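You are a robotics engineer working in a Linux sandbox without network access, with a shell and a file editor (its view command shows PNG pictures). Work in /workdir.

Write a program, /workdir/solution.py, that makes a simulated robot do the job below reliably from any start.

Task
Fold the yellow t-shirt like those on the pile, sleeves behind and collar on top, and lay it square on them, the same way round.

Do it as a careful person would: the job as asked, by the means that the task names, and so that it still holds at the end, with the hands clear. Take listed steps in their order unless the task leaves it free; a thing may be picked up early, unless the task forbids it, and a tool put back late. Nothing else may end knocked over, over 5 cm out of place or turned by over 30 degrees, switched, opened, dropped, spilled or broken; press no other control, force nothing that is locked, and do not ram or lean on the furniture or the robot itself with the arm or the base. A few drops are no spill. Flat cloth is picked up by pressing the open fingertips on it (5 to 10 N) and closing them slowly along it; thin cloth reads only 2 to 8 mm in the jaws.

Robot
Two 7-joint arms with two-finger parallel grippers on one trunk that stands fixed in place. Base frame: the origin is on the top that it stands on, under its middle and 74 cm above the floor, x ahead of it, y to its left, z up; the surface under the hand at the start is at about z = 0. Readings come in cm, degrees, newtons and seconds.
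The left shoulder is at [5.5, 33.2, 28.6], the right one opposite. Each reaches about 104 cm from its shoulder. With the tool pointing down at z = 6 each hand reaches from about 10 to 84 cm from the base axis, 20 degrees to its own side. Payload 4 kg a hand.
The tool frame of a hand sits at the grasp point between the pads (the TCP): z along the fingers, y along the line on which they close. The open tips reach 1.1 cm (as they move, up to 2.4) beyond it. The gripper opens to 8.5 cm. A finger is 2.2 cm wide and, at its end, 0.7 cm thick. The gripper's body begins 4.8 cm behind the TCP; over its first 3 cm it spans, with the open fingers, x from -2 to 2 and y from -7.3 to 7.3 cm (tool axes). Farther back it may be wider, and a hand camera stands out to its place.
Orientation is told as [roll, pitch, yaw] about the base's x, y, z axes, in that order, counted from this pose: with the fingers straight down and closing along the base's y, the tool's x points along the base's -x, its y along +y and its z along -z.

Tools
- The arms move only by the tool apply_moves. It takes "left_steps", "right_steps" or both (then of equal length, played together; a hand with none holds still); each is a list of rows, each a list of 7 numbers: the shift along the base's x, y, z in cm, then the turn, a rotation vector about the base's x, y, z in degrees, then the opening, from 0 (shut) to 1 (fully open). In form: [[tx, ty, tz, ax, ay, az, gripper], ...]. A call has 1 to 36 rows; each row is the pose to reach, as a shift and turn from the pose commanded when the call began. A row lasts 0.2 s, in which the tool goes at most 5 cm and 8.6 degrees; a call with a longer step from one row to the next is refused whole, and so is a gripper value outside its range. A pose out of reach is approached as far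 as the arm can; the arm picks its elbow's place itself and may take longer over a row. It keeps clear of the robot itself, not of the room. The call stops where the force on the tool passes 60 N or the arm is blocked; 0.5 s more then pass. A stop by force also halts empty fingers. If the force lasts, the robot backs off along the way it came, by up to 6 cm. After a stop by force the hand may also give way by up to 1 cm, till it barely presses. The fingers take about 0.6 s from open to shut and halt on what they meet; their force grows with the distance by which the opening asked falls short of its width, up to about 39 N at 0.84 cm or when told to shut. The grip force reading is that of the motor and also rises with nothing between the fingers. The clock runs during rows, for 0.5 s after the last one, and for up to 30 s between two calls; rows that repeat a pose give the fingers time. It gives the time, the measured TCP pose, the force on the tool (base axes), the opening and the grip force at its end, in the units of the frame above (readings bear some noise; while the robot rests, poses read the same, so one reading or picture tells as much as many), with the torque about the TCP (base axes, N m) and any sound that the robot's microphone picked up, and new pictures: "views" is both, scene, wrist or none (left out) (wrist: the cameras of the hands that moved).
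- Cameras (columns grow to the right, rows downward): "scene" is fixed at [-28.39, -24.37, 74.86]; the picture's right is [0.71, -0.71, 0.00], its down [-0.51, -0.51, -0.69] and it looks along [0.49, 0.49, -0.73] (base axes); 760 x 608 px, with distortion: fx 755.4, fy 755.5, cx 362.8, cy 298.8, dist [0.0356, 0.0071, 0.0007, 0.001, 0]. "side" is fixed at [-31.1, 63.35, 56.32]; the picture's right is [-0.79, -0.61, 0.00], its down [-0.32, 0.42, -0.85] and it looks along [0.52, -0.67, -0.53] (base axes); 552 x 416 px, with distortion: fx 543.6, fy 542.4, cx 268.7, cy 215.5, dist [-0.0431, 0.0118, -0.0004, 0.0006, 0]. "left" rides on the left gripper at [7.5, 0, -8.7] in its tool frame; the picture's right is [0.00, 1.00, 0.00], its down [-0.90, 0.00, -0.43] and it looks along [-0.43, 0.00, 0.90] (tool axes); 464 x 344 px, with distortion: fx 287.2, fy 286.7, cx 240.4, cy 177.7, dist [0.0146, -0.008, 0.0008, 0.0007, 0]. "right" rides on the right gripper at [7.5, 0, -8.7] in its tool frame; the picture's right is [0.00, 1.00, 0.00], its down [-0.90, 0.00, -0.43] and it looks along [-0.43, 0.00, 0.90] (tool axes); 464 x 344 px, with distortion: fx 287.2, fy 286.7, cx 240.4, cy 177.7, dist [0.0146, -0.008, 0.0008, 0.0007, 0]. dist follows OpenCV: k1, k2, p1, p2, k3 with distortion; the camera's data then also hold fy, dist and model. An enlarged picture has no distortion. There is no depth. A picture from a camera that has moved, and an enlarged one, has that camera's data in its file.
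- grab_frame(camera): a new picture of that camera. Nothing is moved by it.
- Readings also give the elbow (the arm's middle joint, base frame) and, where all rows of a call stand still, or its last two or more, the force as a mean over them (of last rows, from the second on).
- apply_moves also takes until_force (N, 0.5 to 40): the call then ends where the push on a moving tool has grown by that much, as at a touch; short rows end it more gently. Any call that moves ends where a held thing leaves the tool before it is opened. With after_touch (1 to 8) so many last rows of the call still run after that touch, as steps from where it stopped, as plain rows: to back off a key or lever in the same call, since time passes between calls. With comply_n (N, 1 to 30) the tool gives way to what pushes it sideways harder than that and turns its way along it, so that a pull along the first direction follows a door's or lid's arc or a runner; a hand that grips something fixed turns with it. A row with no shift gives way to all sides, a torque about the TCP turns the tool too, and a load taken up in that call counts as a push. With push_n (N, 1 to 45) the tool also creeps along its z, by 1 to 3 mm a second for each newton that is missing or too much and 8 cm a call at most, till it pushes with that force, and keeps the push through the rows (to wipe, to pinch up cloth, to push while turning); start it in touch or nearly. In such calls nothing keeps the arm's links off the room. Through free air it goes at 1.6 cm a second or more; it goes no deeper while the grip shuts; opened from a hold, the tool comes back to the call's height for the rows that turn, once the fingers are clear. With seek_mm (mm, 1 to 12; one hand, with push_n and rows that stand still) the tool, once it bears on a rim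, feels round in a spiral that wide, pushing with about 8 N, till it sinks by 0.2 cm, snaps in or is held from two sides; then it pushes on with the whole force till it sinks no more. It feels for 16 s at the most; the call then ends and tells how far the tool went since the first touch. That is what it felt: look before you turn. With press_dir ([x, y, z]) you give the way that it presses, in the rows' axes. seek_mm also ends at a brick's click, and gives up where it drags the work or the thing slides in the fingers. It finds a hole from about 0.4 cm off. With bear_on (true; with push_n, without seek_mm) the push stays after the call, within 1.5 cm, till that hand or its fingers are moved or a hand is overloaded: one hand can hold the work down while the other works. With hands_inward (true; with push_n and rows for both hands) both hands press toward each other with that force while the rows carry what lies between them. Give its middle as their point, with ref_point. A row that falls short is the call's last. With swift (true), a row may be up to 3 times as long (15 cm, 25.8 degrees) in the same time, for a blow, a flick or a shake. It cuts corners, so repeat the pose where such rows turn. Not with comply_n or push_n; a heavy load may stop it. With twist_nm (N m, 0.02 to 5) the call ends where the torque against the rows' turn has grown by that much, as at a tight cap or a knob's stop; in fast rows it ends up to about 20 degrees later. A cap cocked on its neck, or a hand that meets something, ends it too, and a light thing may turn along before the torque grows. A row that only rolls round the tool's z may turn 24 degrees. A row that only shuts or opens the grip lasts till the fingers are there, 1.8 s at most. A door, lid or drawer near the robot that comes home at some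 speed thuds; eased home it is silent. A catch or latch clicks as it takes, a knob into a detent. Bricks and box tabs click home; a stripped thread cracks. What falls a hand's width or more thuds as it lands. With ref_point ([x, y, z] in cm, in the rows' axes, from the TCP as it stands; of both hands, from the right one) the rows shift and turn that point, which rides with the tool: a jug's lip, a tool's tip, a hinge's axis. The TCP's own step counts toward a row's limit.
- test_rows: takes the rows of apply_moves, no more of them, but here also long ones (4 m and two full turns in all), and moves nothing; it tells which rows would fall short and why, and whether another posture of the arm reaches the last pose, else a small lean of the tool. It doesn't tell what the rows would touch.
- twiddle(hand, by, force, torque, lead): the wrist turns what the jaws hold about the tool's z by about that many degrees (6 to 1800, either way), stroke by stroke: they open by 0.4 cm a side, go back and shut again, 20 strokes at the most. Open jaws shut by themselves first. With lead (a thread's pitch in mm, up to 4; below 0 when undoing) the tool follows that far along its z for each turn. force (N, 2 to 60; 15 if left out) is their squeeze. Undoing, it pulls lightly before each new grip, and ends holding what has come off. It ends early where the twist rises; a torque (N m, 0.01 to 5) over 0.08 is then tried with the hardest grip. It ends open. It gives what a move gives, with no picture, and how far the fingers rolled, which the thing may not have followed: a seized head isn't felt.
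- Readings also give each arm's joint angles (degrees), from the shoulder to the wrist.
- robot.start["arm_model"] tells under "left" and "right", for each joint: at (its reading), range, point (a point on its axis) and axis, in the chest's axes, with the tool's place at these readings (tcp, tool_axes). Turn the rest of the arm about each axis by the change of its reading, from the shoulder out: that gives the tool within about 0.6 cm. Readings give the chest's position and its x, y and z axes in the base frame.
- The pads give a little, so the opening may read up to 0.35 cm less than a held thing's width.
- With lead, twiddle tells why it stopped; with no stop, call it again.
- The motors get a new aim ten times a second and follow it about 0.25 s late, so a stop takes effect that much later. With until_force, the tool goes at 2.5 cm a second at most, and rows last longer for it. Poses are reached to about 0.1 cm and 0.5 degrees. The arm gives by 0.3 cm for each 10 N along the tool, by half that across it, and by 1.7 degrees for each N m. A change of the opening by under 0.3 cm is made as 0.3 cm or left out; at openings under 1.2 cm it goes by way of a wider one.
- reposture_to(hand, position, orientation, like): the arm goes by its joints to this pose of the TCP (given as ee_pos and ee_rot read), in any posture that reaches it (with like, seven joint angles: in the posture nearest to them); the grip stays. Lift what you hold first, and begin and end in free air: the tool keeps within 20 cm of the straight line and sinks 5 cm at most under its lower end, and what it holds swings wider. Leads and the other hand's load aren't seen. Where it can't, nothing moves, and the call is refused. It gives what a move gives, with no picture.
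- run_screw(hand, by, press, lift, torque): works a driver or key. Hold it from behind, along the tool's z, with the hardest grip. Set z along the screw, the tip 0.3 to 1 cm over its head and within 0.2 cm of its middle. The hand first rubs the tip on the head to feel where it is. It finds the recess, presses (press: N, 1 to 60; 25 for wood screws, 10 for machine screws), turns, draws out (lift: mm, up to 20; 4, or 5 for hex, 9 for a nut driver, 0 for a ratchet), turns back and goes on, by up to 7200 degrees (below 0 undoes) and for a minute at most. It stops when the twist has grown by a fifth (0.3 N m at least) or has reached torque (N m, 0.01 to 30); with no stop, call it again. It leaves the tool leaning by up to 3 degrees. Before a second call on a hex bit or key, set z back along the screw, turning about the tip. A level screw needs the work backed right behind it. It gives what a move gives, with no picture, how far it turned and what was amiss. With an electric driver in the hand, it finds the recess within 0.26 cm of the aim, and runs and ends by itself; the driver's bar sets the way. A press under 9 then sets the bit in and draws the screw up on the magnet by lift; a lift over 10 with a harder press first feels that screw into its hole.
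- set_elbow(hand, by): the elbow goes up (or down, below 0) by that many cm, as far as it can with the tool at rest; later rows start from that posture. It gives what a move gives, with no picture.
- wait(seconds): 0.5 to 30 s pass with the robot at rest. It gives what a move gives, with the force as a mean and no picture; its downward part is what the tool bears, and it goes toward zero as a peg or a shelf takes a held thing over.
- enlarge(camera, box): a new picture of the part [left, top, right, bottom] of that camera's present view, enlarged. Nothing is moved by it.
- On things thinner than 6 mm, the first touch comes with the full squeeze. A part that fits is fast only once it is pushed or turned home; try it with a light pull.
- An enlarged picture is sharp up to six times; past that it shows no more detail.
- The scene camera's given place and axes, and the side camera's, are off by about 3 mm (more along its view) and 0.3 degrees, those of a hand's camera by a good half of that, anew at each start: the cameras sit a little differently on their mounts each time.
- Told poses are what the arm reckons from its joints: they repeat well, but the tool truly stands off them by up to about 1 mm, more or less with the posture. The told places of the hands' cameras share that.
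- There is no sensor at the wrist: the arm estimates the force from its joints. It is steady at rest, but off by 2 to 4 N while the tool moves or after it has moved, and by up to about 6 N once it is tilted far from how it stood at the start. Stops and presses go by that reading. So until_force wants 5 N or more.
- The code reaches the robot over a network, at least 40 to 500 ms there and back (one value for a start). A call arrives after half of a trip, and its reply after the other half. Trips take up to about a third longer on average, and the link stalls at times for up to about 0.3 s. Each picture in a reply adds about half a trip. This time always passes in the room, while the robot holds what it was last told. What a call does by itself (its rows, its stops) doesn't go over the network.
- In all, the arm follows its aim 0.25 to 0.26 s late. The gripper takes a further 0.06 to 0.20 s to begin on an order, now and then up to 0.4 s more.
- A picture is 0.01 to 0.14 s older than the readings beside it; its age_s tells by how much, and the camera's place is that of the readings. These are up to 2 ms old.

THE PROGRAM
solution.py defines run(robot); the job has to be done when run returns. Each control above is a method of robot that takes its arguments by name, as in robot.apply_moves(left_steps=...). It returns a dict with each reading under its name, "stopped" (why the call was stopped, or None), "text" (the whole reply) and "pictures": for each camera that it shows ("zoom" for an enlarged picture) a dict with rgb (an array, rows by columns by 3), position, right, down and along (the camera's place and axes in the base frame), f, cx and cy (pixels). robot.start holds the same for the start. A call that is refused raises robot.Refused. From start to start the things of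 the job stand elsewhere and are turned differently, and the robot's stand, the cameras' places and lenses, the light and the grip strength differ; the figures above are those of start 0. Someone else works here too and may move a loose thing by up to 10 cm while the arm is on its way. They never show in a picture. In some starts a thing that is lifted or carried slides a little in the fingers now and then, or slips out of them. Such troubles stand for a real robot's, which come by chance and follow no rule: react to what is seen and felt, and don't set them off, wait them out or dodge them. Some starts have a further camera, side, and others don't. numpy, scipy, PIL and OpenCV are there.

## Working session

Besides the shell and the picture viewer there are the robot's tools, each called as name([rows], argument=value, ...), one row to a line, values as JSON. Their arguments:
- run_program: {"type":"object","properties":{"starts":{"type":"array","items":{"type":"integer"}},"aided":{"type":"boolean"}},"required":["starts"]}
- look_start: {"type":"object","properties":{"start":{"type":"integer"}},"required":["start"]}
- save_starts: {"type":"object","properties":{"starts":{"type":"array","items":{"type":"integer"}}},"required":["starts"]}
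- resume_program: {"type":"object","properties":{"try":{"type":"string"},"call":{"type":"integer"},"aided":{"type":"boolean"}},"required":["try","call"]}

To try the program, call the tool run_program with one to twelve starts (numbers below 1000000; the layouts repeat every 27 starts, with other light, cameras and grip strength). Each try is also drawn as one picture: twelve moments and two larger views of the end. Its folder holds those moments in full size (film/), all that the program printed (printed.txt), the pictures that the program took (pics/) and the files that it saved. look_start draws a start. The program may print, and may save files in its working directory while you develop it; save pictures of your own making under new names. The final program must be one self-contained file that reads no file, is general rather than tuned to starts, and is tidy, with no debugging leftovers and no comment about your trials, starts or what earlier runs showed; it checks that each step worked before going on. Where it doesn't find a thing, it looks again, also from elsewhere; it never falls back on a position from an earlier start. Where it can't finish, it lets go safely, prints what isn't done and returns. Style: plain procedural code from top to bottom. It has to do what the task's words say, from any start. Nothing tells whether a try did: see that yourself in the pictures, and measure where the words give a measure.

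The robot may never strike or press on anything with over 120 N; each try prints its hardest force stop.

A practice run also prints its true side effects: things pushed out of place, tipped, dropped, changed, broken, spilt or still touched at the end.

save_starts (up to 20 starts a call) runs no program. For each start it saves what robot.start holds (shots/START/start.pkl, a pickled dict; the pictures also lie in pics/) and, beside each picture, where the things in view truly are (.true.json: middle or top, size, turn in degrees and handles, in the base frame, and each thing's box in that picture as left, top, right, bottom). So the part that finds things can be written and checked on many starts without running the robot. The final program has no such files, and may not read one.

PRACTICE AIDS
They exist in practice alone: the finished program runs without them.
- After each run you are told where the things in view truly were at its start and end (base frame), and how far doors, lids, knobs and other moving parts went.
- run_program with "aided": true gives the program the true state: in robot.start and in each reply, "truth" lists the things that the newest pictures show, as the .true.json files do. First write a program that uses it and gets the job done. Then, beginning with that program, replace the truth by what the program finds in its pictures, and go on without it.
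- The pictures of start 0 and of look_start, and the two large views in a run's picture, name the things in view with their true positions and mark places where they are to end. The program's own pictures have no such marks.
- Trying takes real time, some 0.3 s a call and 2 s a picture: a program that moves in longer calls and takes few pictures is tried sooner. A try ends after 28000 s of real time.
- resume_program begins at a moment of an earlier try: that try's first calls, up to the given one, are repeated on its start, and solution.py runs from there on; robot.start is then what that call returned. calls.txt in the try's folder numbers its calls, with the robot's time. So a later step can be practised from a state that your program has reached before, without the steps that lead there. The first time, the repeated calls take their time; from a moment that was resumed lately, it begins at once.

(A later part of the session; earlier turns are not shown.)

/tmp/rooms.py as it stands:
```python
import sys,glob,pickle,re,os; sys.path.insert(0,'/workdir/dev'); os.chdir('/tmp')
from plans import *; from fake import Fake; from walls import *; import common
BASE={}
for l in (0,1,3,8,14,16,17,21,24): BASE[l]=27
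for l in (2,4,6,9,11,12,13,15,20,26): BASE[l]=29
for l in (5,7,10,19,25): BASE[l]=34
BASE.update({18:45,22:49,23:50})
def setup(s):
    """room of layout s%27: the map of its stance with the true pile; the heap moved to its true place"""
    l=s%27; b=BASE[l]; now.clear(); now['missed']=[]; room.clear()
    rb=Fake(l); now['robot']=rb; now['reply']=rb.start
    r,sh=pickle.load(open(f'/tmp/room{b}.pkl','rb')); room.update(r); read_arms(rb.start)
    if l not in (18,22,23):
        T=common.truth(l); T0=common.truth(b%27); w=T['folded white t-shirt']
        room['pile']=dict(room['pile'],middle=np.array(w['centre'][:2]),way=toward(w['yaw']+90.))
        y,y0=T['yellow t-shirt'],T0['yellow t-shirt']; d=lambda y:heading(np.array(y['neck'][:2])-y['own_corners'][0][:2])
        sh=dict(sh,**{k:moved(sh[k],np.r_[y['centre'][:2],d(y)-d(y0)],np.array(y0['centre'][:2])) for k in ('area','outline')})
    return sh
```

```bash
cd /tmp; export OMP_NUM_THREADS=1 OPENBLAS_NUM_THREADS=1; (python dry.py 0 35 7 18 > o1.txt 2>&1 & python dry.py 2 53 50 > o2.txt 2>&1; wait); cat o1.txt o2.txt
```

```text
0 0 3s 6 hops     if take_postures({hand: joints, other: rests[pick]} if pick else {hand: joints}):
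       ~~~~~~~~~~~~~^^^^^^^^^^^^^^^^^^^^^^^^^^^^^^^^^^^^^^^^^^^^^^^^^^^^^^^^^^^^^^^^
  File "/workdir/dev/arm.py", line 383, in take_postures
    route = find_route(hand, joints[hand], goal, joints[OTHER[hand]], margin)
  File "/workdir/dev/arm.py", line 312, in find_route
    aside, miss = inverse(hand, ends[:, None], tcp[:, None] + shifts, tool[:, None], 6)
                  ~~~~~~~^^^^^^^^^^^^^^^^^^^^^^^^^^^^^^^^^^^^^^^^^^^^^^^^^^^^^^^^^^^^^^
  File "/workdir/dev/arm.py", line 126, in inverse
    miss = np.concatenate([tcp - here, 30 * twist], -1)
ValueError: all the input array dimensions except for the concatenation axis must match exactly, but along dimension 1, the array at index 0 has size 24 and the array at index 1 has size 1
 

     slide plan 8.6 3.6 [-15.  10.   0.] [-31.  18. 150.] 3.0 | plan 1.7
35 8 4s 4 hops     if take_postures({hand: joints, other: rests[pick]} if pick else {hand: joints}):
       ~~~~~~~~~~~~~^^^^^^^^^^^^^^^^^^^^^^^^^^^^^^^^^^^^^^^^^^^^^^^^^^^^^^^^^^^^^^^^
  File "/workdir/dev/arm.py", line 383, in take_postures
    route = find_route(hand, joints[hand], goal, joints[OTHER[hand]], margin)
  File "/workdir/dev/arm.py", line 312, in find_route
    aside, miss = inverse(hand, ends[:, None], tcp[:, None] + shifts, tool[:, None], 6)
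                  ~~~~~~~^^^^^^^^^^^^^^^^^^^^^^^^^^^^^^^^^^^^^^^^^^^^^^^^^^^^^^^^^^^^^^
  File "/workdir/dev/arm.py", line 126, in inverse
    miss = np.concatenate([tcp - here, 30 * twist], -1)
ValueError: all the input array dimensions except for the concatenation axis must match exactly, but along dimension 1, the array at index 0 has size 24 and the array at index 1 has size 1
 

     slide plan 11.0 4.2 [-10.  11.   0.] [-26.  17. 135.] 0.7 | plan 3.0
7 7 5s 5 hops     if take_postures(goals):
       ~~~~~~~~~~~~~^^^^^^^
  File "/workdir/dev/arm.py", line 383, in take_postures
    route = find_route(hand, joints[hand], goal, joints[OTHER[hand]], margin)
  File "/workdir/dev/arm.py", line 312, in find_route
    aside, miss = inverse(hand, ends[:, None], tcp[:, None] + shifts, tool[:, None], 6)
                  ~~~~~~~^^^^^^^^^^^^^^^^^^^^^^^^^^^^^^^^^^^^^^^^^^^^^^^^^^^^^^^^^^^^^^
  File "/workdir/dev/arm.py", line 126, in inverse
    miss = np.concatenate([tcp - here, 30 * twist], -1)
ValueError: all the input array dimensions except for the concatenation axis must match exactly, but along dimension 1, the array at index 0 has size 24 and the array at index 1 has size 1
 

     slide plan 7.9 3.1 [13. 14.  0.] [ 29.   4. -45.] 2.8 | plan 0.4 | plan 3.9
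18 18 6s 3 hops     if take_postures(goals):
       ~~~~~~~~~~~~~^^^^^^^
  File "/workdir/dev/arm.py", line 383, in take_postures
    route = find_route(hand, joints[hand], goal, joints[OTHER[hand]], margin)
  File "/workdir/dev/arm.py", line 312, in find_route
    aside, miss = inverse(hand, ends[:, None], tcp[:, None] + shifts, tool[:, None], 6)
                  ~~~~~~~^^^^^^^^^^^^^^^^^^^^^^^^^^^^^^^^^^^^^^^^^^^^^^^^^^^^^^^^^^^^^^
  File "/workdir/dev/arm.py", line 126, in inverse
    miss = np.concatenate([tcp - here, 30 * twist], -1)
ValueError: all the input array dimensions except for the concatenation axis must match exactly, but along dimension 1, the array at index 0 has size 24 and the array at index 1 has size 1
 

     slide plan 25.2 4.2 [ -7. -15.   0.] [-27. -17. -45.] 3.1 | plan 2.1 | plan 20.9
2 2 6s 1 hops     if take_postures(goals):
       ~~~~~~~~~~~~~^^^^^^^
  File "/workdir/dev/arm.py", line 383, in take_postures
    route = find_route(hand, joints[hand], goal, joints[OTHER[hand]], margin)
  File "/workdir/dev/arm.py", line 312, in find_route
    aside, miss = inverse(hand, ends[:, None], tcp[:, None] + shifts, tool[:, None], 6)
                  ~~~~~~~^^^^^^^^^^^^^^^^^^^^^^^^^^^^^^^^^^^^^^^^^^^^^^^^^^^^^^^^^^^^^^
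  File "/workdir/dev/arm.py", line 126, in inverse
    miss = np.concatenate([tcp - here, 30 * twist], -1)
ValueError: all the input array dimensions except for the concatenation axis must match exactly, but along dimension 1, the array at index 0 has size 24 and the array at index 1 has size 1
 

     slide plan 16.2 2.0 [ 12. -13.   0.] [ 28.   7. 165.] 1.9 | plan 0.4
53 26 5s 1 hops     if take_postures(goals):
       ~~~~~~~~~~~~~^^^^^^^
  File "/workdir/dev/arm.py", line 383, in take_postures
    route = find_route(hand, joints[hand], goal, joints[OTHER[hand]], margin)
  File "/workdir/dev/arm.py", line 312, in find_route
    aside, miss = inverse(hand, ends[:, None], tcp[:, None] + shifts, tool[:, None], 6)
                  ~~~~~~~^^^^^^^^^^^^^^^^^^^^^^^^^^^^^^^^^^^^^^^^^^^^^^^^^^^^^^^^^^^^^^
  File "/workdir/dev/arm.py", line 126, in inverse
    miss = np.concatenate([tcp - here, 30 * twist], -1)
ValueError: all the input array dimensions except for the concatenation axis must match exactly, but along dimension 1, the array at index 0 has size 24 and the array at index 1 has size 1
 

     slide plan 15.4 3.2 [  9. -15.   0.] [ 35.   3. 180.] 2.4 | plan 0.8
50 23 4s 1 hops     if take_postures(goals):
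       ~~~~~~~~~~~~~^^^^^^^
  File "/workdir/dev/arm.py", line 383, in take_postures
    route = find_route(hand, joints[hand], goal, joints[OTHER[hand]], margin)
  File "/workdir/dev/arm.py", line 312, in find_route
    aside, miss = inverse(hand, ends[:, None], tcp[:, None] + shifts, tool[:, None], 6)
                  ~~~~~~~^^^^^^^^^^^^^^^^^^^^^^^^^^^^^^^^^^^^^^^^^^^^^^^^^^^^^^^^^^^^^^
  File "/workdir/dev/arm.py", line 126, in inverse
    miss = np.concatenate([tcp - here, 30 * twist], -1)
ValueError: all the input array dimensions except for the concatenation axis must match exactly, but along dimension 1, the array at index 0 has size 24 and the array at index 1 has size 1
 

     slide plan 12.3 4.1 [-10. -12.   0.] [-26. -18. -45.] 1.5 | plan 3.4
```

```bash
cd /workdir; wc -l dev/*.py; cat dev/arm.py
```

```text
   135 dev/acts.py
   533 dev/arm.py
    35 dev/base0.py
   124 dev/base1.py
     8 dev/brief.py
    11 dev/build.py
    27 dev/common.py
    23 dev/fake.py
   401 dev/job.py
    35 dev/kin.py
    18 dev/looks.py
    20 dev/mont.py
    24 dev/note.py
   251 dev/plans.py
   261 dev/see.py
    21 dev/states.py
    21 dev/story.py
    11 dev/t1.py
    19 dev/t2.py
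    43 dev/t3.py
    15 dev/t4.py
    19 dev/t5.py
    38 dev/t6.py
    16 dev/t7.py
    36 dev/t8.py
     2 dev/walls.py
  2147 total
import numpy as np
import cv2
from scipy import ndimage, sparse
from scipy.spatial import cKDTree
from scipy.spatial.transform import Rotation

HANDS = ("left", "right")
OTHER = {"left": "right", "right": "left"}
DOWN = np.diag([-1.0, 1.0, -1.0])      # tool axes at roll = pitch = yaw = 0
UP = np.array([0.0, 0.0, 1.0])
CROSS = np.cross(np.eye(3), np.eye(3)[:, None]).reshape(3, 9)        # makes a vector into its cross-product matrix
HOVER = 9.0                            # fingertip height for moves with empty hands
CEILING = 92.0                         # the arms stay about as low as the robot's head
NEVER = 1e3                            # cost of what cannot be done
SWEEP = np.array([1, 1, 0.7, 0.8, 0.4, 0.5, 0.25])        # how much of the arm each joint swings

# Balls that cover an arm: (share of the link, radius) and (place in the tool frame, radius).
UPPER_ARM = np.array([(0.0, 7.0), (0.25, 5.5), (0.5, 5.0), (0.75, 5.5), (1.0, 7.0)])
FOREARM = np.array([(0.28, 5.0), (0.52, 4.2), (0.76, 4.5), (1.0, 5.8)])
GRIPPER = np.array([(0, 0, -23, 4.5), (3.5, 2, -16, 4.2), (3.5, -2, -16, 4.2), (0, 0, -12, 4.3), (7.5, 0, -9, 3.2),
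                    (0, 3, -6, 3.2), (0, -3, -6, 3.2), (0, 0, -1, 2.5)])
RADII = np.r_[UPPER_ARM[:, 1], FOREARM[:, 1], GRIPPER[:, 3]]
# Balls that cover the trunk: foot, plate, mast and head.
TRUNK = np.array([(0, 0, 3, 6.0)] + [(x, 0, 10, 3.8) for x in (-10, -5, 0, 4)]
                 + [(-16 * k / 18, 0, 10 + 60 * k / 18, 2.0) for k in range(19)] + [(-14, 0, 80, 8.0)])

now = {"missed": []}                   # the robot, its last reply, what it was last told and postures that it didn't get to
room = {}                              # the robot's posts, the wall, the table top and the pile


class Trouble(Exception):
    """A step that could not be done."""


# ---------------------------------------------------------------- geometry

def unit(v):
    return v / np.maximum(np.linalg.norm(v, axis=-1, keepdims=True), 1e-9)


def heading(v):
    return np.degrees(np.arctan2(v[..., 1], v[..., 0]))


def toward(angle):
    return np.stack([np.cos(np.radians(angle)), np.sin(np.radians(angle))], -1)


def across(way):
    """The direction to the left of a level one."""
    return np.stack([-way[..., 1], way[..., 0]], -1)


def wrapped(angle):
    return (angle + 180) % 360 - 180


def at_height(xy, z):
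    xy = np.asarray(xy, float)
    return np.concatenate([xy, np.broadcast_to(z, xy.shape[:-1])[..., None]], -1)


def turn(axis, degrees):
    """Rotation matrices about unit axes; both may be arrays."""
    k = (axis @ CROSS).reshape(axis.shape + (3,))
    a = np.radians(degrees)[..., None, None]
    return np.eye(3) + np.sin(a) * k + (1 - np.cos(a)) * (k @ k)


def finer(path, parts):
    """A path, along the first axis, with each step cut into parts."""
    shares = (np.arange(parts) / parts).reshape((1, -1) + (1,) * (path.ndim - 1))
    return np.concatenate([(path[:-1, None] + shares * np.diff(path, axis=0)[:, None]).reshape((-1,) + path.shape[1:]), path[-1:]])


def off_pile(points):
    """How far places lie from the pile's edge; below 0 on it."""
    pile = room["pile"]
    beyond = np.abs((np.asarray(points) - pile["middle"]) @ np.stack([pile["way"], across(pile["way"])], 1)) - pile["size"] / 2 - 0.5
    return np.linalg.norm(np.maximum(beyond, 0), axis=-1) + np.minimum(beyond.max(-1), 0)


def tip_length(opening):
    """How far the fingertips reach beyond the TCP."""
    return np.interp(opening, [0, 0.4, 0.5, 0.6, 0.8, 1], [2.35, 2.27, 2.2, 2.08, 1.7, 1.1])


# ---------------------------------------------------------------- arm model

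def read_arms(start):
    chest = np.array(start["chest position"])
    for hand in HANDS:
        model = {key: np.array(value, float) for key, value in start["arm_model"][hand].items()}
        model["point"] += chest
        model["tcp"] += chest
        model["axis"] = unit(model["axis"])
        model["tool_axes"] = Rotation.from_matrix(model["tool_axes"].T).as_matrix()
        now[hand] = {"model": model, "opening": 1.0, "aim": None}
        points, axes, _, _ = forward(hand, np.zeros(7))
        model["sign"] = np.sign(axes.sum(1))
        model["shoulder"] = np.r_[points[0, :2], points[1, 2]]
        model["column"] = np.array([(*points[0, :2], z, 5.3) for z in (3, 9, 15, 21)])
        model["plain"] = plain_postures(hand)
    room["posts"] = np.r_[TRUNK, now["left"]["model"]["column"], now["right"]["model"]["column"]]


def forward(hand, joints):
    """Joint places, joint axes, TCP and tool axes for an array of postures."""
    model = now[hand]["model"]
    frame = np.broadcast_to(np.eye(3), joints.shape[:-1] + (3, 3))
    shift, points, axes = 0, [], []
    for i in range(7):
        points.append(frame @ model["point"][i] + shift)
        axes.append(frame @ model["axis"][i])
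        frame = frame @ turn(model["axis"][i], joints[..., i] - model["at"][i])
        shift = points[-1] - frame @ model["point"][i]
    return np.stack(points, -2), np.stack(axes, -2), frame @ model["tcp"] + shift, frame @ model["tool_axes"]


def inverse(hand, joints, tcp, tool, rounds):
    """Move postures to TCP poses with the least joint motion, as the arm does; also gives what is left."""
    low, high = now[hand]["model"]["range"].T
    for k in range(rounds + 1):
        points, axes, here, frame = forward(hand, joints)
        twist = np.cross(frame, tool, axis=-2).sum(-1) / 2
        miss = np.concatenate([tcp - here, 30 * twist], -1)
        if k == rounds:
            return joints, np.linalg.norm(tcp - here, axis=-1) + 10 * np.linalg.norm(tool - frame, axis=(-1, -2))
        rates = np.concatenate([np.cross(axes, here[..., None, :] - points), 30 * axes], -1)
        step = np.degrees(rates @ np.linalg.solve(np.swapaxes(rates, -1, -2) @ rates + 4 * np.eye(6), miss[..., None]))[..., 0]
        joints = np.clip(joints + step / np.maximum(1, np.abs(step).max(-1, keepdims=True) / 25), low, high)


def postures_for(hand, tcp, tool, swing):
    """Elbow-up postures for TCP poses, with the elbow swung sideways by about `swing`; the arm never turns through its outer side."""
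    model = now[hand]["model"]
    inward = heading(-model["shoulder"])
    way = inward + wrapped(heading(tcp - 31 * tool[..., 2] - model["shoulder"]) - inward)
    first, roll = np.clip(way + swing / 2, -155, 155), wrapped(way - heading(tool[..., 1]) - 90)
    seed = np.stack(np.broadcast_arrays(first, 30, way - first - 0.2 * swing, 95, 0.3 * swing, 55, roll), -1)
    return inverse(hand, seed * model["sign"], tcp, tool, 12)


def plain_postures(hand):
    """A net of postures round the shoulder, with the elbow up and the fingers down."""
    shoulder = now[hand]["model"]["shoulder"]
    way, out, z, roll = (a.ravel() for a in np.meshgrid(heading(-shoulder) + np.arange(-175, 176, 14), [22, 31, 43, 57], [15, 28, 42], [-90, 90]))
    joints, miss = postures_for(hand, at_height(shoulder[:2] + out[:, None] * toward(way), z), turn(UP, way + roll) @ DOWN, 0 * way)
    return joints[strain(hand, joints, miss) < 3]


def balls(hand, joints):
    points, _, tcp, tool = forward(hand, joints)
    shoulder, elbow, wrist = (points[..., i, None, :] for i in (1, 3, 5))
    return np.concatenate([shoulder + (elbow - shoulder) * UPPER_ARM[:, :1], elbow + (wrist - elbow) * FOREARM[:, :1],
                           tcp[..., None, :] + GRIPPER[:, :3] @ np.swapaxes(tool, -1, -2)], -2)


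def gap(centres, radii, others, other_radii):
    """Least distance between two sets of balls."""
    centres, others = centres.astype(np.float32), others.astype(np.float32)
    apart = -2 * centres @ np.swapaxes(others, -1, -2).copy()
    apart += (centres ** 2).sum(-1)[..., :, None] + 0.01
    apart += (others ** 2).sum(-1)[..., None, :]
    np.sqrt(apart, out=apart)
    apart -= (radii[:, None] + other_radii).astype(np.float32)
    return apart.reshape(apart.shape[:-2] + (-1,)).min(-1).astype(float)


def clearance(hand, body):
    """Distance of an arm's balls from the walls, the table, the ceiling, the trunk and both arms' columns."""
    fixed = np.r_[TRUNK, now[OTHER[hand]]["model"]["column"]]
    own = np.r_[now[hand]["model"]["column"], [(*now[hand]["model"]["shoulder"], 6.5)]]
    least = np.minimum(gap(body, RADII, fixed[:, :3], fixed[:, 3]), gap(body[..., 8:, :], RADII[8:], own[:, :3], own[:, 3]) - 2)
    least = np.minimum(least, gap(body[..., 10:, :], RADII[10:], body[..., 1:3, :], RADII[1:3]) - 1)
    least = np.minimum(least, np.minimum((body[..., :-1, 2] - RADII[:-1]).min(-1) + 1, CEILING - (body[..., 2] + RADII).max(-1)))
    normals, distances = room["walls"]
    return np.minimum(least, (distances - 2 - body[..., :2] @ normals.T - RADII[:, None]).min((-1, -2)))


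def crowding(distance):
    return np.where(distance < 0, NEVER - distance, np.maximum(4 - distance, 0) ** 2 / 4)


def strain(hand, joints, miss):
    """The cost of postures that miss their pose, are near a joint's end or are twisted."""
    low, high = now[hand]["model"]["range"].T
    margin = np.minimum(joints - low, high - joints).min(-1)
    twist = (np.maximum(np.abs(joints[..., [2, 4]]) - 60, 0) ** 2).sum(-1) / 1000
    return np.where((miss > 1) | (margin < 3), NEVER + miss, np.maximum(20 - margin, 0) ** 2 / 100 + twist)


def posture_cost(hand, joints, miss, body):
    return strain(hand, joints, miss) + crowding(clearance(hand, body))


def joints_now(hand):
    return np.array(now["reply"][hand + "_joint angles"], float)


# ---------------------------------------------------------------- planning of grips

def leaning(lean, yaw):
    """Tool axes with the fingers slanted toward the vector `lean`, by its length in degrees."""
    return turn(unit(np.cross(at_height(lean, 0), UP)), np.linalg.norm(lean, axis=-1)) @ turn(UP, yaw) @ DOWN


def grip_ways(hand, grip, partner, limit):
    """Ways for one hand to carry out a grip, leaning as it needs to: costs, first postures, tool axes and balls along its path."""
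    if limit < 0:
        return None
    spin = np.broadcast_to(grip.get("spin", 0), len(grip["path"]))
    skew, swing = (a.reshape(-1, 1) for a in np.meshgrid(np.arange(0.0, 360, 30), [0, -50, 50]))
    yaw = grip["closing"] - 90 + skew
    cost = grip.get("fussy", 24) * np.sin(np.radians(skew)) ** 2 + (swing / 80) ** 2
    changes = np.r_[[(0, 0)], 12 * toward(np.arange(0, 360, 60)), 24 * toward(np.arange(30, 360, 60))]
    trail = []
    for k, tip in enumerate(grip["path"]):
        if k == 0 or grip.get("press"):        # both fingertips stay at one height
            lean = toward(yaw + spin[k]) * np.array([0, -10, 10, -20, 20, -30, 30])[:, None]
        else:
            lean = lean + changes
            cost = cost + (changes ** 2).sum(1) / 2000
        tool = leaning(lean, yaw + spin[k])
        tcp = tip - tip_length(0) * tool[..., 2]
        joints, miss = postures_for(hand, tcp, tool, swing) if k == 0 else inverse(hand, joints, tcp, tool, 3)
        body = balls(hand, joints)
        cost = cost + posture_cost(hand, joints, miss, body) / 2 + (lean ** 2).sum(-1) / (2500 if k else 300)
        guess = 0
        if partner is not None:
            beside = partner["path"][k] + np.array([8, 16, 24, 32])[:, None] * UP
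            guess = np.maximum(6 - gap(body, RADII, beside, 4.5), 0) ** 2 / 12
        alive = np.flatnonzero(cost.min(1) < cost.min() + 15)
        pick = alive[:, None], (cost + guess)[alive].argmin(1)[:, None]
        cost, lean, joints, yaw = cost[pick], lean[pick], joints[pick], yaw[alive]
        trail = [[part[alive] for part in step] for step in trail] + [[joints, tool[pick]]]
        if cost.min() > limit:
            return None
    joints, tools = (np.concatenate(part, 1) for part in zip(*trail))
    tip = at_height(grip["path"][0][:2], HOVER + 0.7 * grip["path"][0][2])
    above, miss = inverse(hand, joints[:, 0], tip - tip_length(0) * tools[:, 0, :, 2], tools[:, 0], 4)
    bodies = balls(hand, np.concatenate([above[None], finer(joints.swapaxes(0, 1), 3)]).swapaxes(0, 1))
    cost = cost[:, 0] + strain(hand, above, miss) + crowding(clearance(hand, bodies).min(1)) + np.abs(above - joints_now(hand)).max(1) / 300
    for missed in now["missed"]:
        cost += 15 * (np.abs(above - missed).max(1) < 20)
    return cost, above, tools, bodies


def path_cost(paths):
    """The cost of fingers that pass close by the pile, and of cloth between two hands that brushes a post."""
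    tips = finer(paths.swapaxes(0, 1), 3)
    low = tips[tips[..., 2] < room["pile"]["top"] - 0.8]
    cost = 2 * crowding(off_pile(low[:, :2]).min(initial=99) - 2.2)
    if len(paths) == 2:
        cloth = np.linspace(tips[:, 0], tips[:, 1], 9)
        cloth = np.r_[cloth.reshape(-1, 3), at_height(cloth[2:-2, tips[..., 2].min(1) > 12, :2], 9).reshape(-1, 3)]
        cost += 2 * crowding(gap(cloth, np.zeros(len(cloth)), room["posts"][:, :3], room["posts"][:, 3]) + 0.5)
    return cost


def paths_of(grips):
    return np.array([grip["path"] for grip in grips])


def plan_grips(grips, limit=NEVER / 2):
    """Share one or two grips out among the hands; gives the cost and each hand's grip, first posture and tool axes."""
    best, toll = (limit, None), path_cost(paths_of(grips))
    for order in (HANDS, HANDS[::-1]):
        ways = []
        for hand, grip, partner in zip(order, grips, grips[::-1] if len(grips) == 2 else [None]):
            ways.append(grip_ways(hand, grip, partner, best[0] - toll - sum(way[0].min() for way in ways)))
            if ways[-1] is None:
                break
        else:
            cost = ways[0][0] + toll
            if len(grips) == 2:
                apart = gap(ways[0][3][:, None], RADII, ways[1][3][None], RADII).min(-1)
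                cost = cost[:, None] + ways[1][0] + crowding(apart - 0.5) + np.maximum(9 - apart, 0) / 3
            pick = np.unravel_index(cost.argmin(), cost.shape)
            if cost[pick] < best[0]:
                best = (cost[pick], {hand: dict(grip, joints=way[1][i], tools=way[2][i], bodies=way[3][i])
                                     for hand, grip, way, i in zip(order, grips, ways, pick)})
    return best if best[1] else (NEVER, None)


# ---------------------------------------------------------------- moving

def find_route(hand, start, goal, other_joints, margin):
    """Postures that lead one empty hand to the goal posture past the room and the other arm, or None."""
    other = balls(OTHER[hand], other_joints)

    def spare(joints):
        body = balls(hand, joints)
        return np.minimum(np.minimum(clearance(hand, body), gap(body, RADII, other, RADII) - margin), 3 * (body[..., -1, 2] - HOVER - 1))

    def spare_between(firsts, seconds):
        counts = (np.abs((seconds - firsts) * SWEEP).max(1) / 5).astype(int) + 3
        starts, link = np.cumsum(counts) - counts, np.repeat(np.arange(len(counts)), counts)
        shares = (np.arange(len(link)) - starts[link]) / (counts[link] - 1)
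        return np.minimum.reduceat(spare(firsts[link] + shares[:, None] * (seconds - firsts)[link]), starts)

    ends = np.stack([start, goal])
    least = spare(ends)
    if np.abs(goal - start).max() < 3:
        return []
    if least[1] < -1:
        return None
    if spare_between(ends[:1], ends[1:])[0] > min(least.min(), 4) - 0.5:
        return [goal]
    _, _, tcp, tool = forward(hand, ends)
    shifts = np.array([at_height(far * toward(way), rise) for way in range(0, 360, 45) for far, rise in ((8, 0), (10, 10), (22, 6))])
    aside, miss = inverse(hand, ends[:, None], tcp[:, None] + shifts, tool[:, None], 6)
    plain = now[hand]["model"]["plain"]
    nodes = np.r_[aside[strain(hand, aside, miss) < 4], plain[np.abs(plain[:, 0] - ends[:, 0].mean()) < np.ptp(ends[:, 0]) / 2 + 70]]
    nodes = np.r_[ends, nodes[spare(nodes) > min(least.min(), 1.5)]]
    lengths = np.linalg.norm((nodes[:, None] - nodes) * SWEEP, axis=-1)
    is_plain = np.isin(nodes[:, 0], plain[:, 0])
    linked = lengths.argsort(1).argsort(1) < 7
    linked |= (lengths + NEVER * ~is_plain).argsort(1).argsort(1) < np.where(np.arange(len(nodes)) < 2, 40, 5)[:, None]
    linked[0, 1] = True
    firsts, seconds = np.nonzero(np.triu(linked | linked.T, 1))
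    spares = np.full(lengths.shape, -NEVER)
    spares[firsts, seconds] = spares[seconds, firsts] = spare_between(nodes[firsts], nodes[seconds])
    tolls = np.where(spares > min(least.min() - 0.5, 1), (lengths + 3) * (1 + np.maximum(5 - spares, 0) ** 2 / 4), 0)
    effort, before = sparse.csgraph.dijkstra(tolls, False, 1, return_predecessors=True)
    if np.isinf(effort[0]):
        return None
    route = [0]
    while route[-1] != 1:
        route.append(before[route[-1]])
    stops = []
    while len(route) > 1:              # cut the corners where that brings the arm no nearer to anything
        enough = np.minimum(np.minimum.accumulate(spares[route[:-1], route[1:]]), 4.5) - 0.3
        route = route[np.flatnonzero(spare_between(nodes[[route[0]] * len(enough)], nodes[route[1:]]) > enough)[-1] + 1:]
        stops.append(nodes[route[0]])
    return stops


def hop_to(hand, goal, retries=1):
    """Go straight to a posture by the joints, in hops that keep the tool near a straight line; tells whether the arm got there."""
    path = np.linspace(joints_now(hand), goal, 9)
    _, _, tcp, tool = forward(hand, path)
    bow = np.linalg.norm(tcp - np.linspace(tcp[0], tcp[-1], 9), axis=1).max()
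    if bow > 13 or tcp[:, 2].min() < tcp[[0, -1], 2].min() - 3 or np.abs((goal - path[0]) * SWEEP).max() > 80:
        return hop_to(hand, path[4]) and hop_to(hand, goal)
    angles = Rotation.from_matrix(tool[-1] @ DOWN).as_euler("xyz", degrees=True)
    try:
        now["reply"] = now["robot"].reposture_to(hand=hand, position=tcp[-1].tolist(), orientation=angles.tolist(), like=goal.tolist())
    except now["robot"].Refused:
        note('REFUSED', [], hand, path[0].round(), goal.round())
        return retries > 0 and hop_to(hand, path[4], 0) and hop_to(hand, goal, 0)
    now[hand]["aim"] = None
    astray = np.linalg.norm(balls(hand, joints_now(hand)) - balls(hand, goal), axis=1).max()
    note('hop', [hand], hand, goal.round().astype(int).tolist(), *(['ASTRAY', round(astray), joints_now(hand).round()] if astray > 3 else []))
    if now["reply"]["stopped"]:
        raise Trouble("the arm was stopped on its way")
    return astray < 6


def rest_postures(hand):
    """The present posture and plain ones with room round them, the nearest first."""
    joints = now[hand]["model"]["plain"]
    joints = joints[clearance(hand, balls(hand, joints)) > 3]
    return np.r_[[joints_now(hand)], joints[np.argsort(np.abs(joints - joints_now(hand)) @ SWEEP)]]


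def out_of_the_way(hand, bodies, spare=6.0):
    """The nearest rest posture that keeps the spare distance, or most of it, from the other arm's balls."""
    rests = rest_postures(hand)
    return rests[np.minimum(gap(balls(hand, rests)[:, None], RADII, bodies, RADII).min(1), spare).argmax()]


def take_postures(goals):
    """Bring the empty hands to the given postures, one after the other; an arm in the way draws back first. Tells whether it could."""
    for margin, drawn_back in ((2, 0), (2, 1), (2, 2), (0, 0), (0, 1), (0, 2)):
        for first, second in (HANDS, HANDS[::-1]):
            legs = [(hand, goals.get(hand, joints_now(hand))) for hand in (first, second)]
            for hand in (second, first)[:drawn_back]:
                sweep = balls(OTHER[hand], np.linspace(joints_now(OTHER[hand]), dict(legs)[OTHER[hand]], 6))
                legs.insert(0, (hand, out_of_the_way(hand, sweep, 10)))
            joints, stops = {hand: joints_now(hand) for hand in HANDS}, []
            for hand, goal in legs:
                route = find_route(hand, joints[hand], goal, joints[OTHER[hand]], margin)
                if route is None:
                    break
                joints[hand] = goal
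                stops += [(hand, stop) for stop in route]
            else:
                if all(hop_to(hand, stop) for hand, stop in stops):
                    return True
    now["missed"] += goals.values()
    note('NO WAY', [], {h: (joints_now(h).round().tolist(), g.round().tolist()) for h, g in goals.items()})
    return False


def aim_now(hand):
    """The pose that the hand was last told, or where it stands if it did not get there."""
    reply = now["reply"]
    return now[hand]["aim"] or (np.array(reply[hand + "_ee_pos"]),
                                Rotation.from_euler("xyz", reply[hand + "_ee_rot"], degrees=True).as_matrix() @ DOWN)


def move(legs, speed=4.0, **options):
    """Move hands through lists of (TCP, tool axes, opening), in step with each other; tells whether they arrived."""
    last = {hand: (*aim_now(hand), now[hand]["opening"]) for hand in legs}
    rows = {hand: [] for hand in legs}
    for goals in zip(*legs.values()):
        goals = dict(zip(legs, goals))
        turns = {hand: Rotation.from_matrix(goals[hand][1] @ last[hand][1].T).as_rotvec() for hand in legs}
        count = max(max(np.linalg.norm(goals[hand][0] - last[hand][0]) / speed, np.linalg.norm(turns[hand]) / 0.14) for hand in legs)
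        for hand in legs:
            (tcp, tool, opening), (origin, frame) = last[hand], aim_now(hand)
            for share in np.linspace(0, 1, int(count) + 2)[1:]:
                rotation = Rotation.from_rotvec(turns[hand] * share) * Rotation.from_matrix(tool @ frame.T)
                rows[hand].append(np.r_[tcp + (goals[hand][0] - tcp) * share - origin, rotation.as_rotvec(degrees=True),
                                        opening + (goals[hand][2] - opening) * share].tolist())
        last = goals
    if len(rows[hand]) > 36:
        half = len(legs[hand]) // 2
        return all(move({hand: leg[part] for hand, leg in legs.items()}, speed, **options) for part in (np.s_[:half], np.s_[half:]))
    reply = now["reply"] = now["robot"].apply_moves(**{hand + "_steps": rows[hand] for hand in legs}, **options)
    arrived = not reply["stopped"] and all(np.linalg.norm(last[hand][0] - reply[hand + "_ee_pos"]) < 1.2 for hand in legs)
    for hand in legs:
        now[hand].update(opening=last[hand][2], aim=last[hand][:2] if arrived else None)
    note('move', list(legs), arrived)
    return arrived


def fingertips_at(tip, tool, opening):
    """The goal of a move that puts the lowest edge of the fingertips at the height of `tip`."""
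    low_edge = 0.9 * abs(tool[2, 0]) + (0.7 + 4.25 * opening) * abs(tool[2, 1])
    return np.asarray(tip) - tip_length(opening) * tool[:, 2] + low_edge * UP, tool, opening


# ---------------------------------------------------------------- cameras

def project(picture, points):
    """Pixels and depths of points in the base frame."""
    offset = np.asarray(points, float) - picture["position"]
    depth = offset @ picture["along"]
    x, y = (offset @ picture[axis] / np.maximum(depth, 1e-6) for axis in ("right", "down"))
    square = x * x + y * y
    k1, k2, p1, p2, k3 = picture.get("dist", np.zeros(5))
    scale = 1 + square * (k1 + square * (k2 + square * k3))
    x, y = x * scale + 2 * p1 * x * y + p2 * (square + 2 * x * x), y * scale + p1 * (square + 2 * y * y) + 2 * p2 * x * y
    pixels = np.stack([picture["f"] * x + picture["cx"], picture.get("fy", picture["f"]) * y + picture["cy"]], -1)
    return np.where(((square < 2) & (depth > 0))[..., None], pixels, -10), depth


def sight_gap(eye, targets, centres, radii):
    """How far the lines from an eye to the targets pass from some balls."""
    rays = targets - eye[..., None, :]
    lengths = np.linalg.norm(rays, axis=-1)[..., None]
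    offsets = centres - eye[..., None, :]
    along = unit(rays) @ np.swapaxes(offsets, -1, -2)
    nearest = np.clip(along, 0, lengths)
    return (np.sqrt(np.maximum((offsets ** 2).sum(-1)[..., None, :] - 2 * nearest * along + nearest ** 2, 0)) - radii).min(-1)


def camera_mount(hand):
    """Place and axes (right, down, along) of a hand's camera in its tool frame."""
    start = now["robot"].start
    picture = start["pictures"][hand]
    tool = Rotation.from_euler("xyz", start[hand + "_ee_rot"], degrees=True).as_matrix() @ DOWN
    axes = np.array([picture[name] for name in ("right", "down", "along")]).T
    return tool.T @ (np.array(picture["position"]) - start[hand + "_ee_pos"]), tool.T @ axes


def in_frame(picture, pixels, on_hand):
    """Which pixels lie inside a picture and, for a hand's camera, clear of the open fingers."""
    height, width = picture["rgb"].shape[:2]
    column, row = pixels[..., 0], pixels[..., 1]
    lowest = np.where(np.abs(column - picture["cx"]) < 70, 0.85, 0.6) if on_hand else 0.99
    return (column > 4) & (column < width - 4) & (row > 4) & (row < lowest * height)


def plan_look(hand, targets, distance, upright, used):
    """A few unlike ways for a hand's camera to see the targets well, each with its cost, hand, posture and eye point."""
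    place, axes = camera_mount(hand)
    picture = now["robot"].start["pictures"][hand]
    slants = [(0, 0)] + [(tilt, way) for tilt in (12, 24, 36, 48) for way in range(0, 360, 45)]
    tilt, way, roll, far = np.array([(*slant, roll, far) for slant in slants for roll in range(0, 360, 30) for far in (1, 1.15, 1.3)], float).T
    camera = turn(at_height(toward(way), 0), tilt) @ turn(UP, roll) @ DOWN
    eye = targets.mean(0) - (distance * far)[:, None] * unit(camera @ [0, -0.2, 1])
    tool = camera @ axes.T
    joints, miss = postures_for(hand, eye - tool @ place, tool, 0 * tilt)
    body = balls(hand, joints)
    local = (targets - eye[:, None]) @ camera
    seen = in_frame(picture, picture["f"] * local[..., :2] / np.maximum(local[..., 2:], 1) + (picture["cx"], picture["cy"]), True)
    seen &= (sight_gap(eye, targets, room["posts"][:, :3], room["posts"][:, 3]) > 0) & (sight_gap(eye, targets, body[:, :9], RADII[:9]) > 0)
    cost = (posture_cost(hand, joints, miss, body) + 80 * (1 - seen.mean(1)) + upright * (tilt / 18) ** 2 + 3 * (far - 1)
            + np.abs(joints - joints_now(hand)).max(1) / 150)
    for earlier in used:
        cost += np.maximum(18 - np.linalg.norm((eye - earlier["position"])[:, :2], axis=1), 0)
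    picks = []
    for i in np.argsort(cost)[:200]:
        if cost[i] < NEVER and len(picks) < 5 and all(np.abs(joints[i] - joints[k])[:6].max() > 25 for k in picks):
            picks.append(i)
    return [(cost[i], hand, joints[i], eye[i]) for i in picks]


def look_at(targets, distance, upright=1.0, used=()):
    """A list with a hand camera's picture of the targets, taken away from the used pictures; empty if no hand gets there."""
    plans = [plan for hand in HANDS for plan in plan_look(hand, targets, distance, upright, used)]
    for cost, hand, joints, eye in sorted(plans, key=lambda plan: plan[0]):
        other = OTHER[hand]
        rests = rest_postures(other)
        bodies = balls(other, rests)
        spare = np.minimum(sight_gap(eye, targets, bodies, RADII).min(1), gap(bodies, RADII, balls(hand, joints), RADII) - 3)
        pick = np.minimum(spare, 3).argmax()
        if take_postures({hand: joints, other: rests[pick]} if pick else {hand: joints}):
            note('look', [], hand, round(cost, 1))
            return [seen_by(hand, now["robot"].grab_frame(camera=hand))]
        note('no way to look', [], hand, round(cost, 1))
    return []


def seen_by(camera, reply):
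    """A camera's picture, with a mask of the pixels that the robot itself doesn't cover."""
    picture = dict(reply["pictures"][camera])
    rows, columns = np.indices(picture["rgb"].shape[:2])
    clear = in_frame(picture, np.stack([columns, rows], -1), camera in HANDS).astype(np.uint8)
    parts = [room["posts"]]
    for hand in HANDS:
        body = np.c_[balls(hand, joints_now(hand)), RADII][:9 if hand == camera else None]
        parts += [body, (body[1:] + body[:-1]) / 2]
    parts = np.concatenate(parts)
    for pixel, depth, radius in zip(*project(picture, parts[:, :3]), parts[:, 3]):
        if depth > radius + 3 and tuple(pixel) != (-10, -10):
            cv2.circle(clear, tuple(pixel.astype(int).tolist()), int(picture["f"] * (radius + 0.5) / (depth - radius / 2)), 0, -1)
    picture["clear"] = clear
    return picture
exec(open('/workdir/dev/note.py').read())  # DEBUG
```

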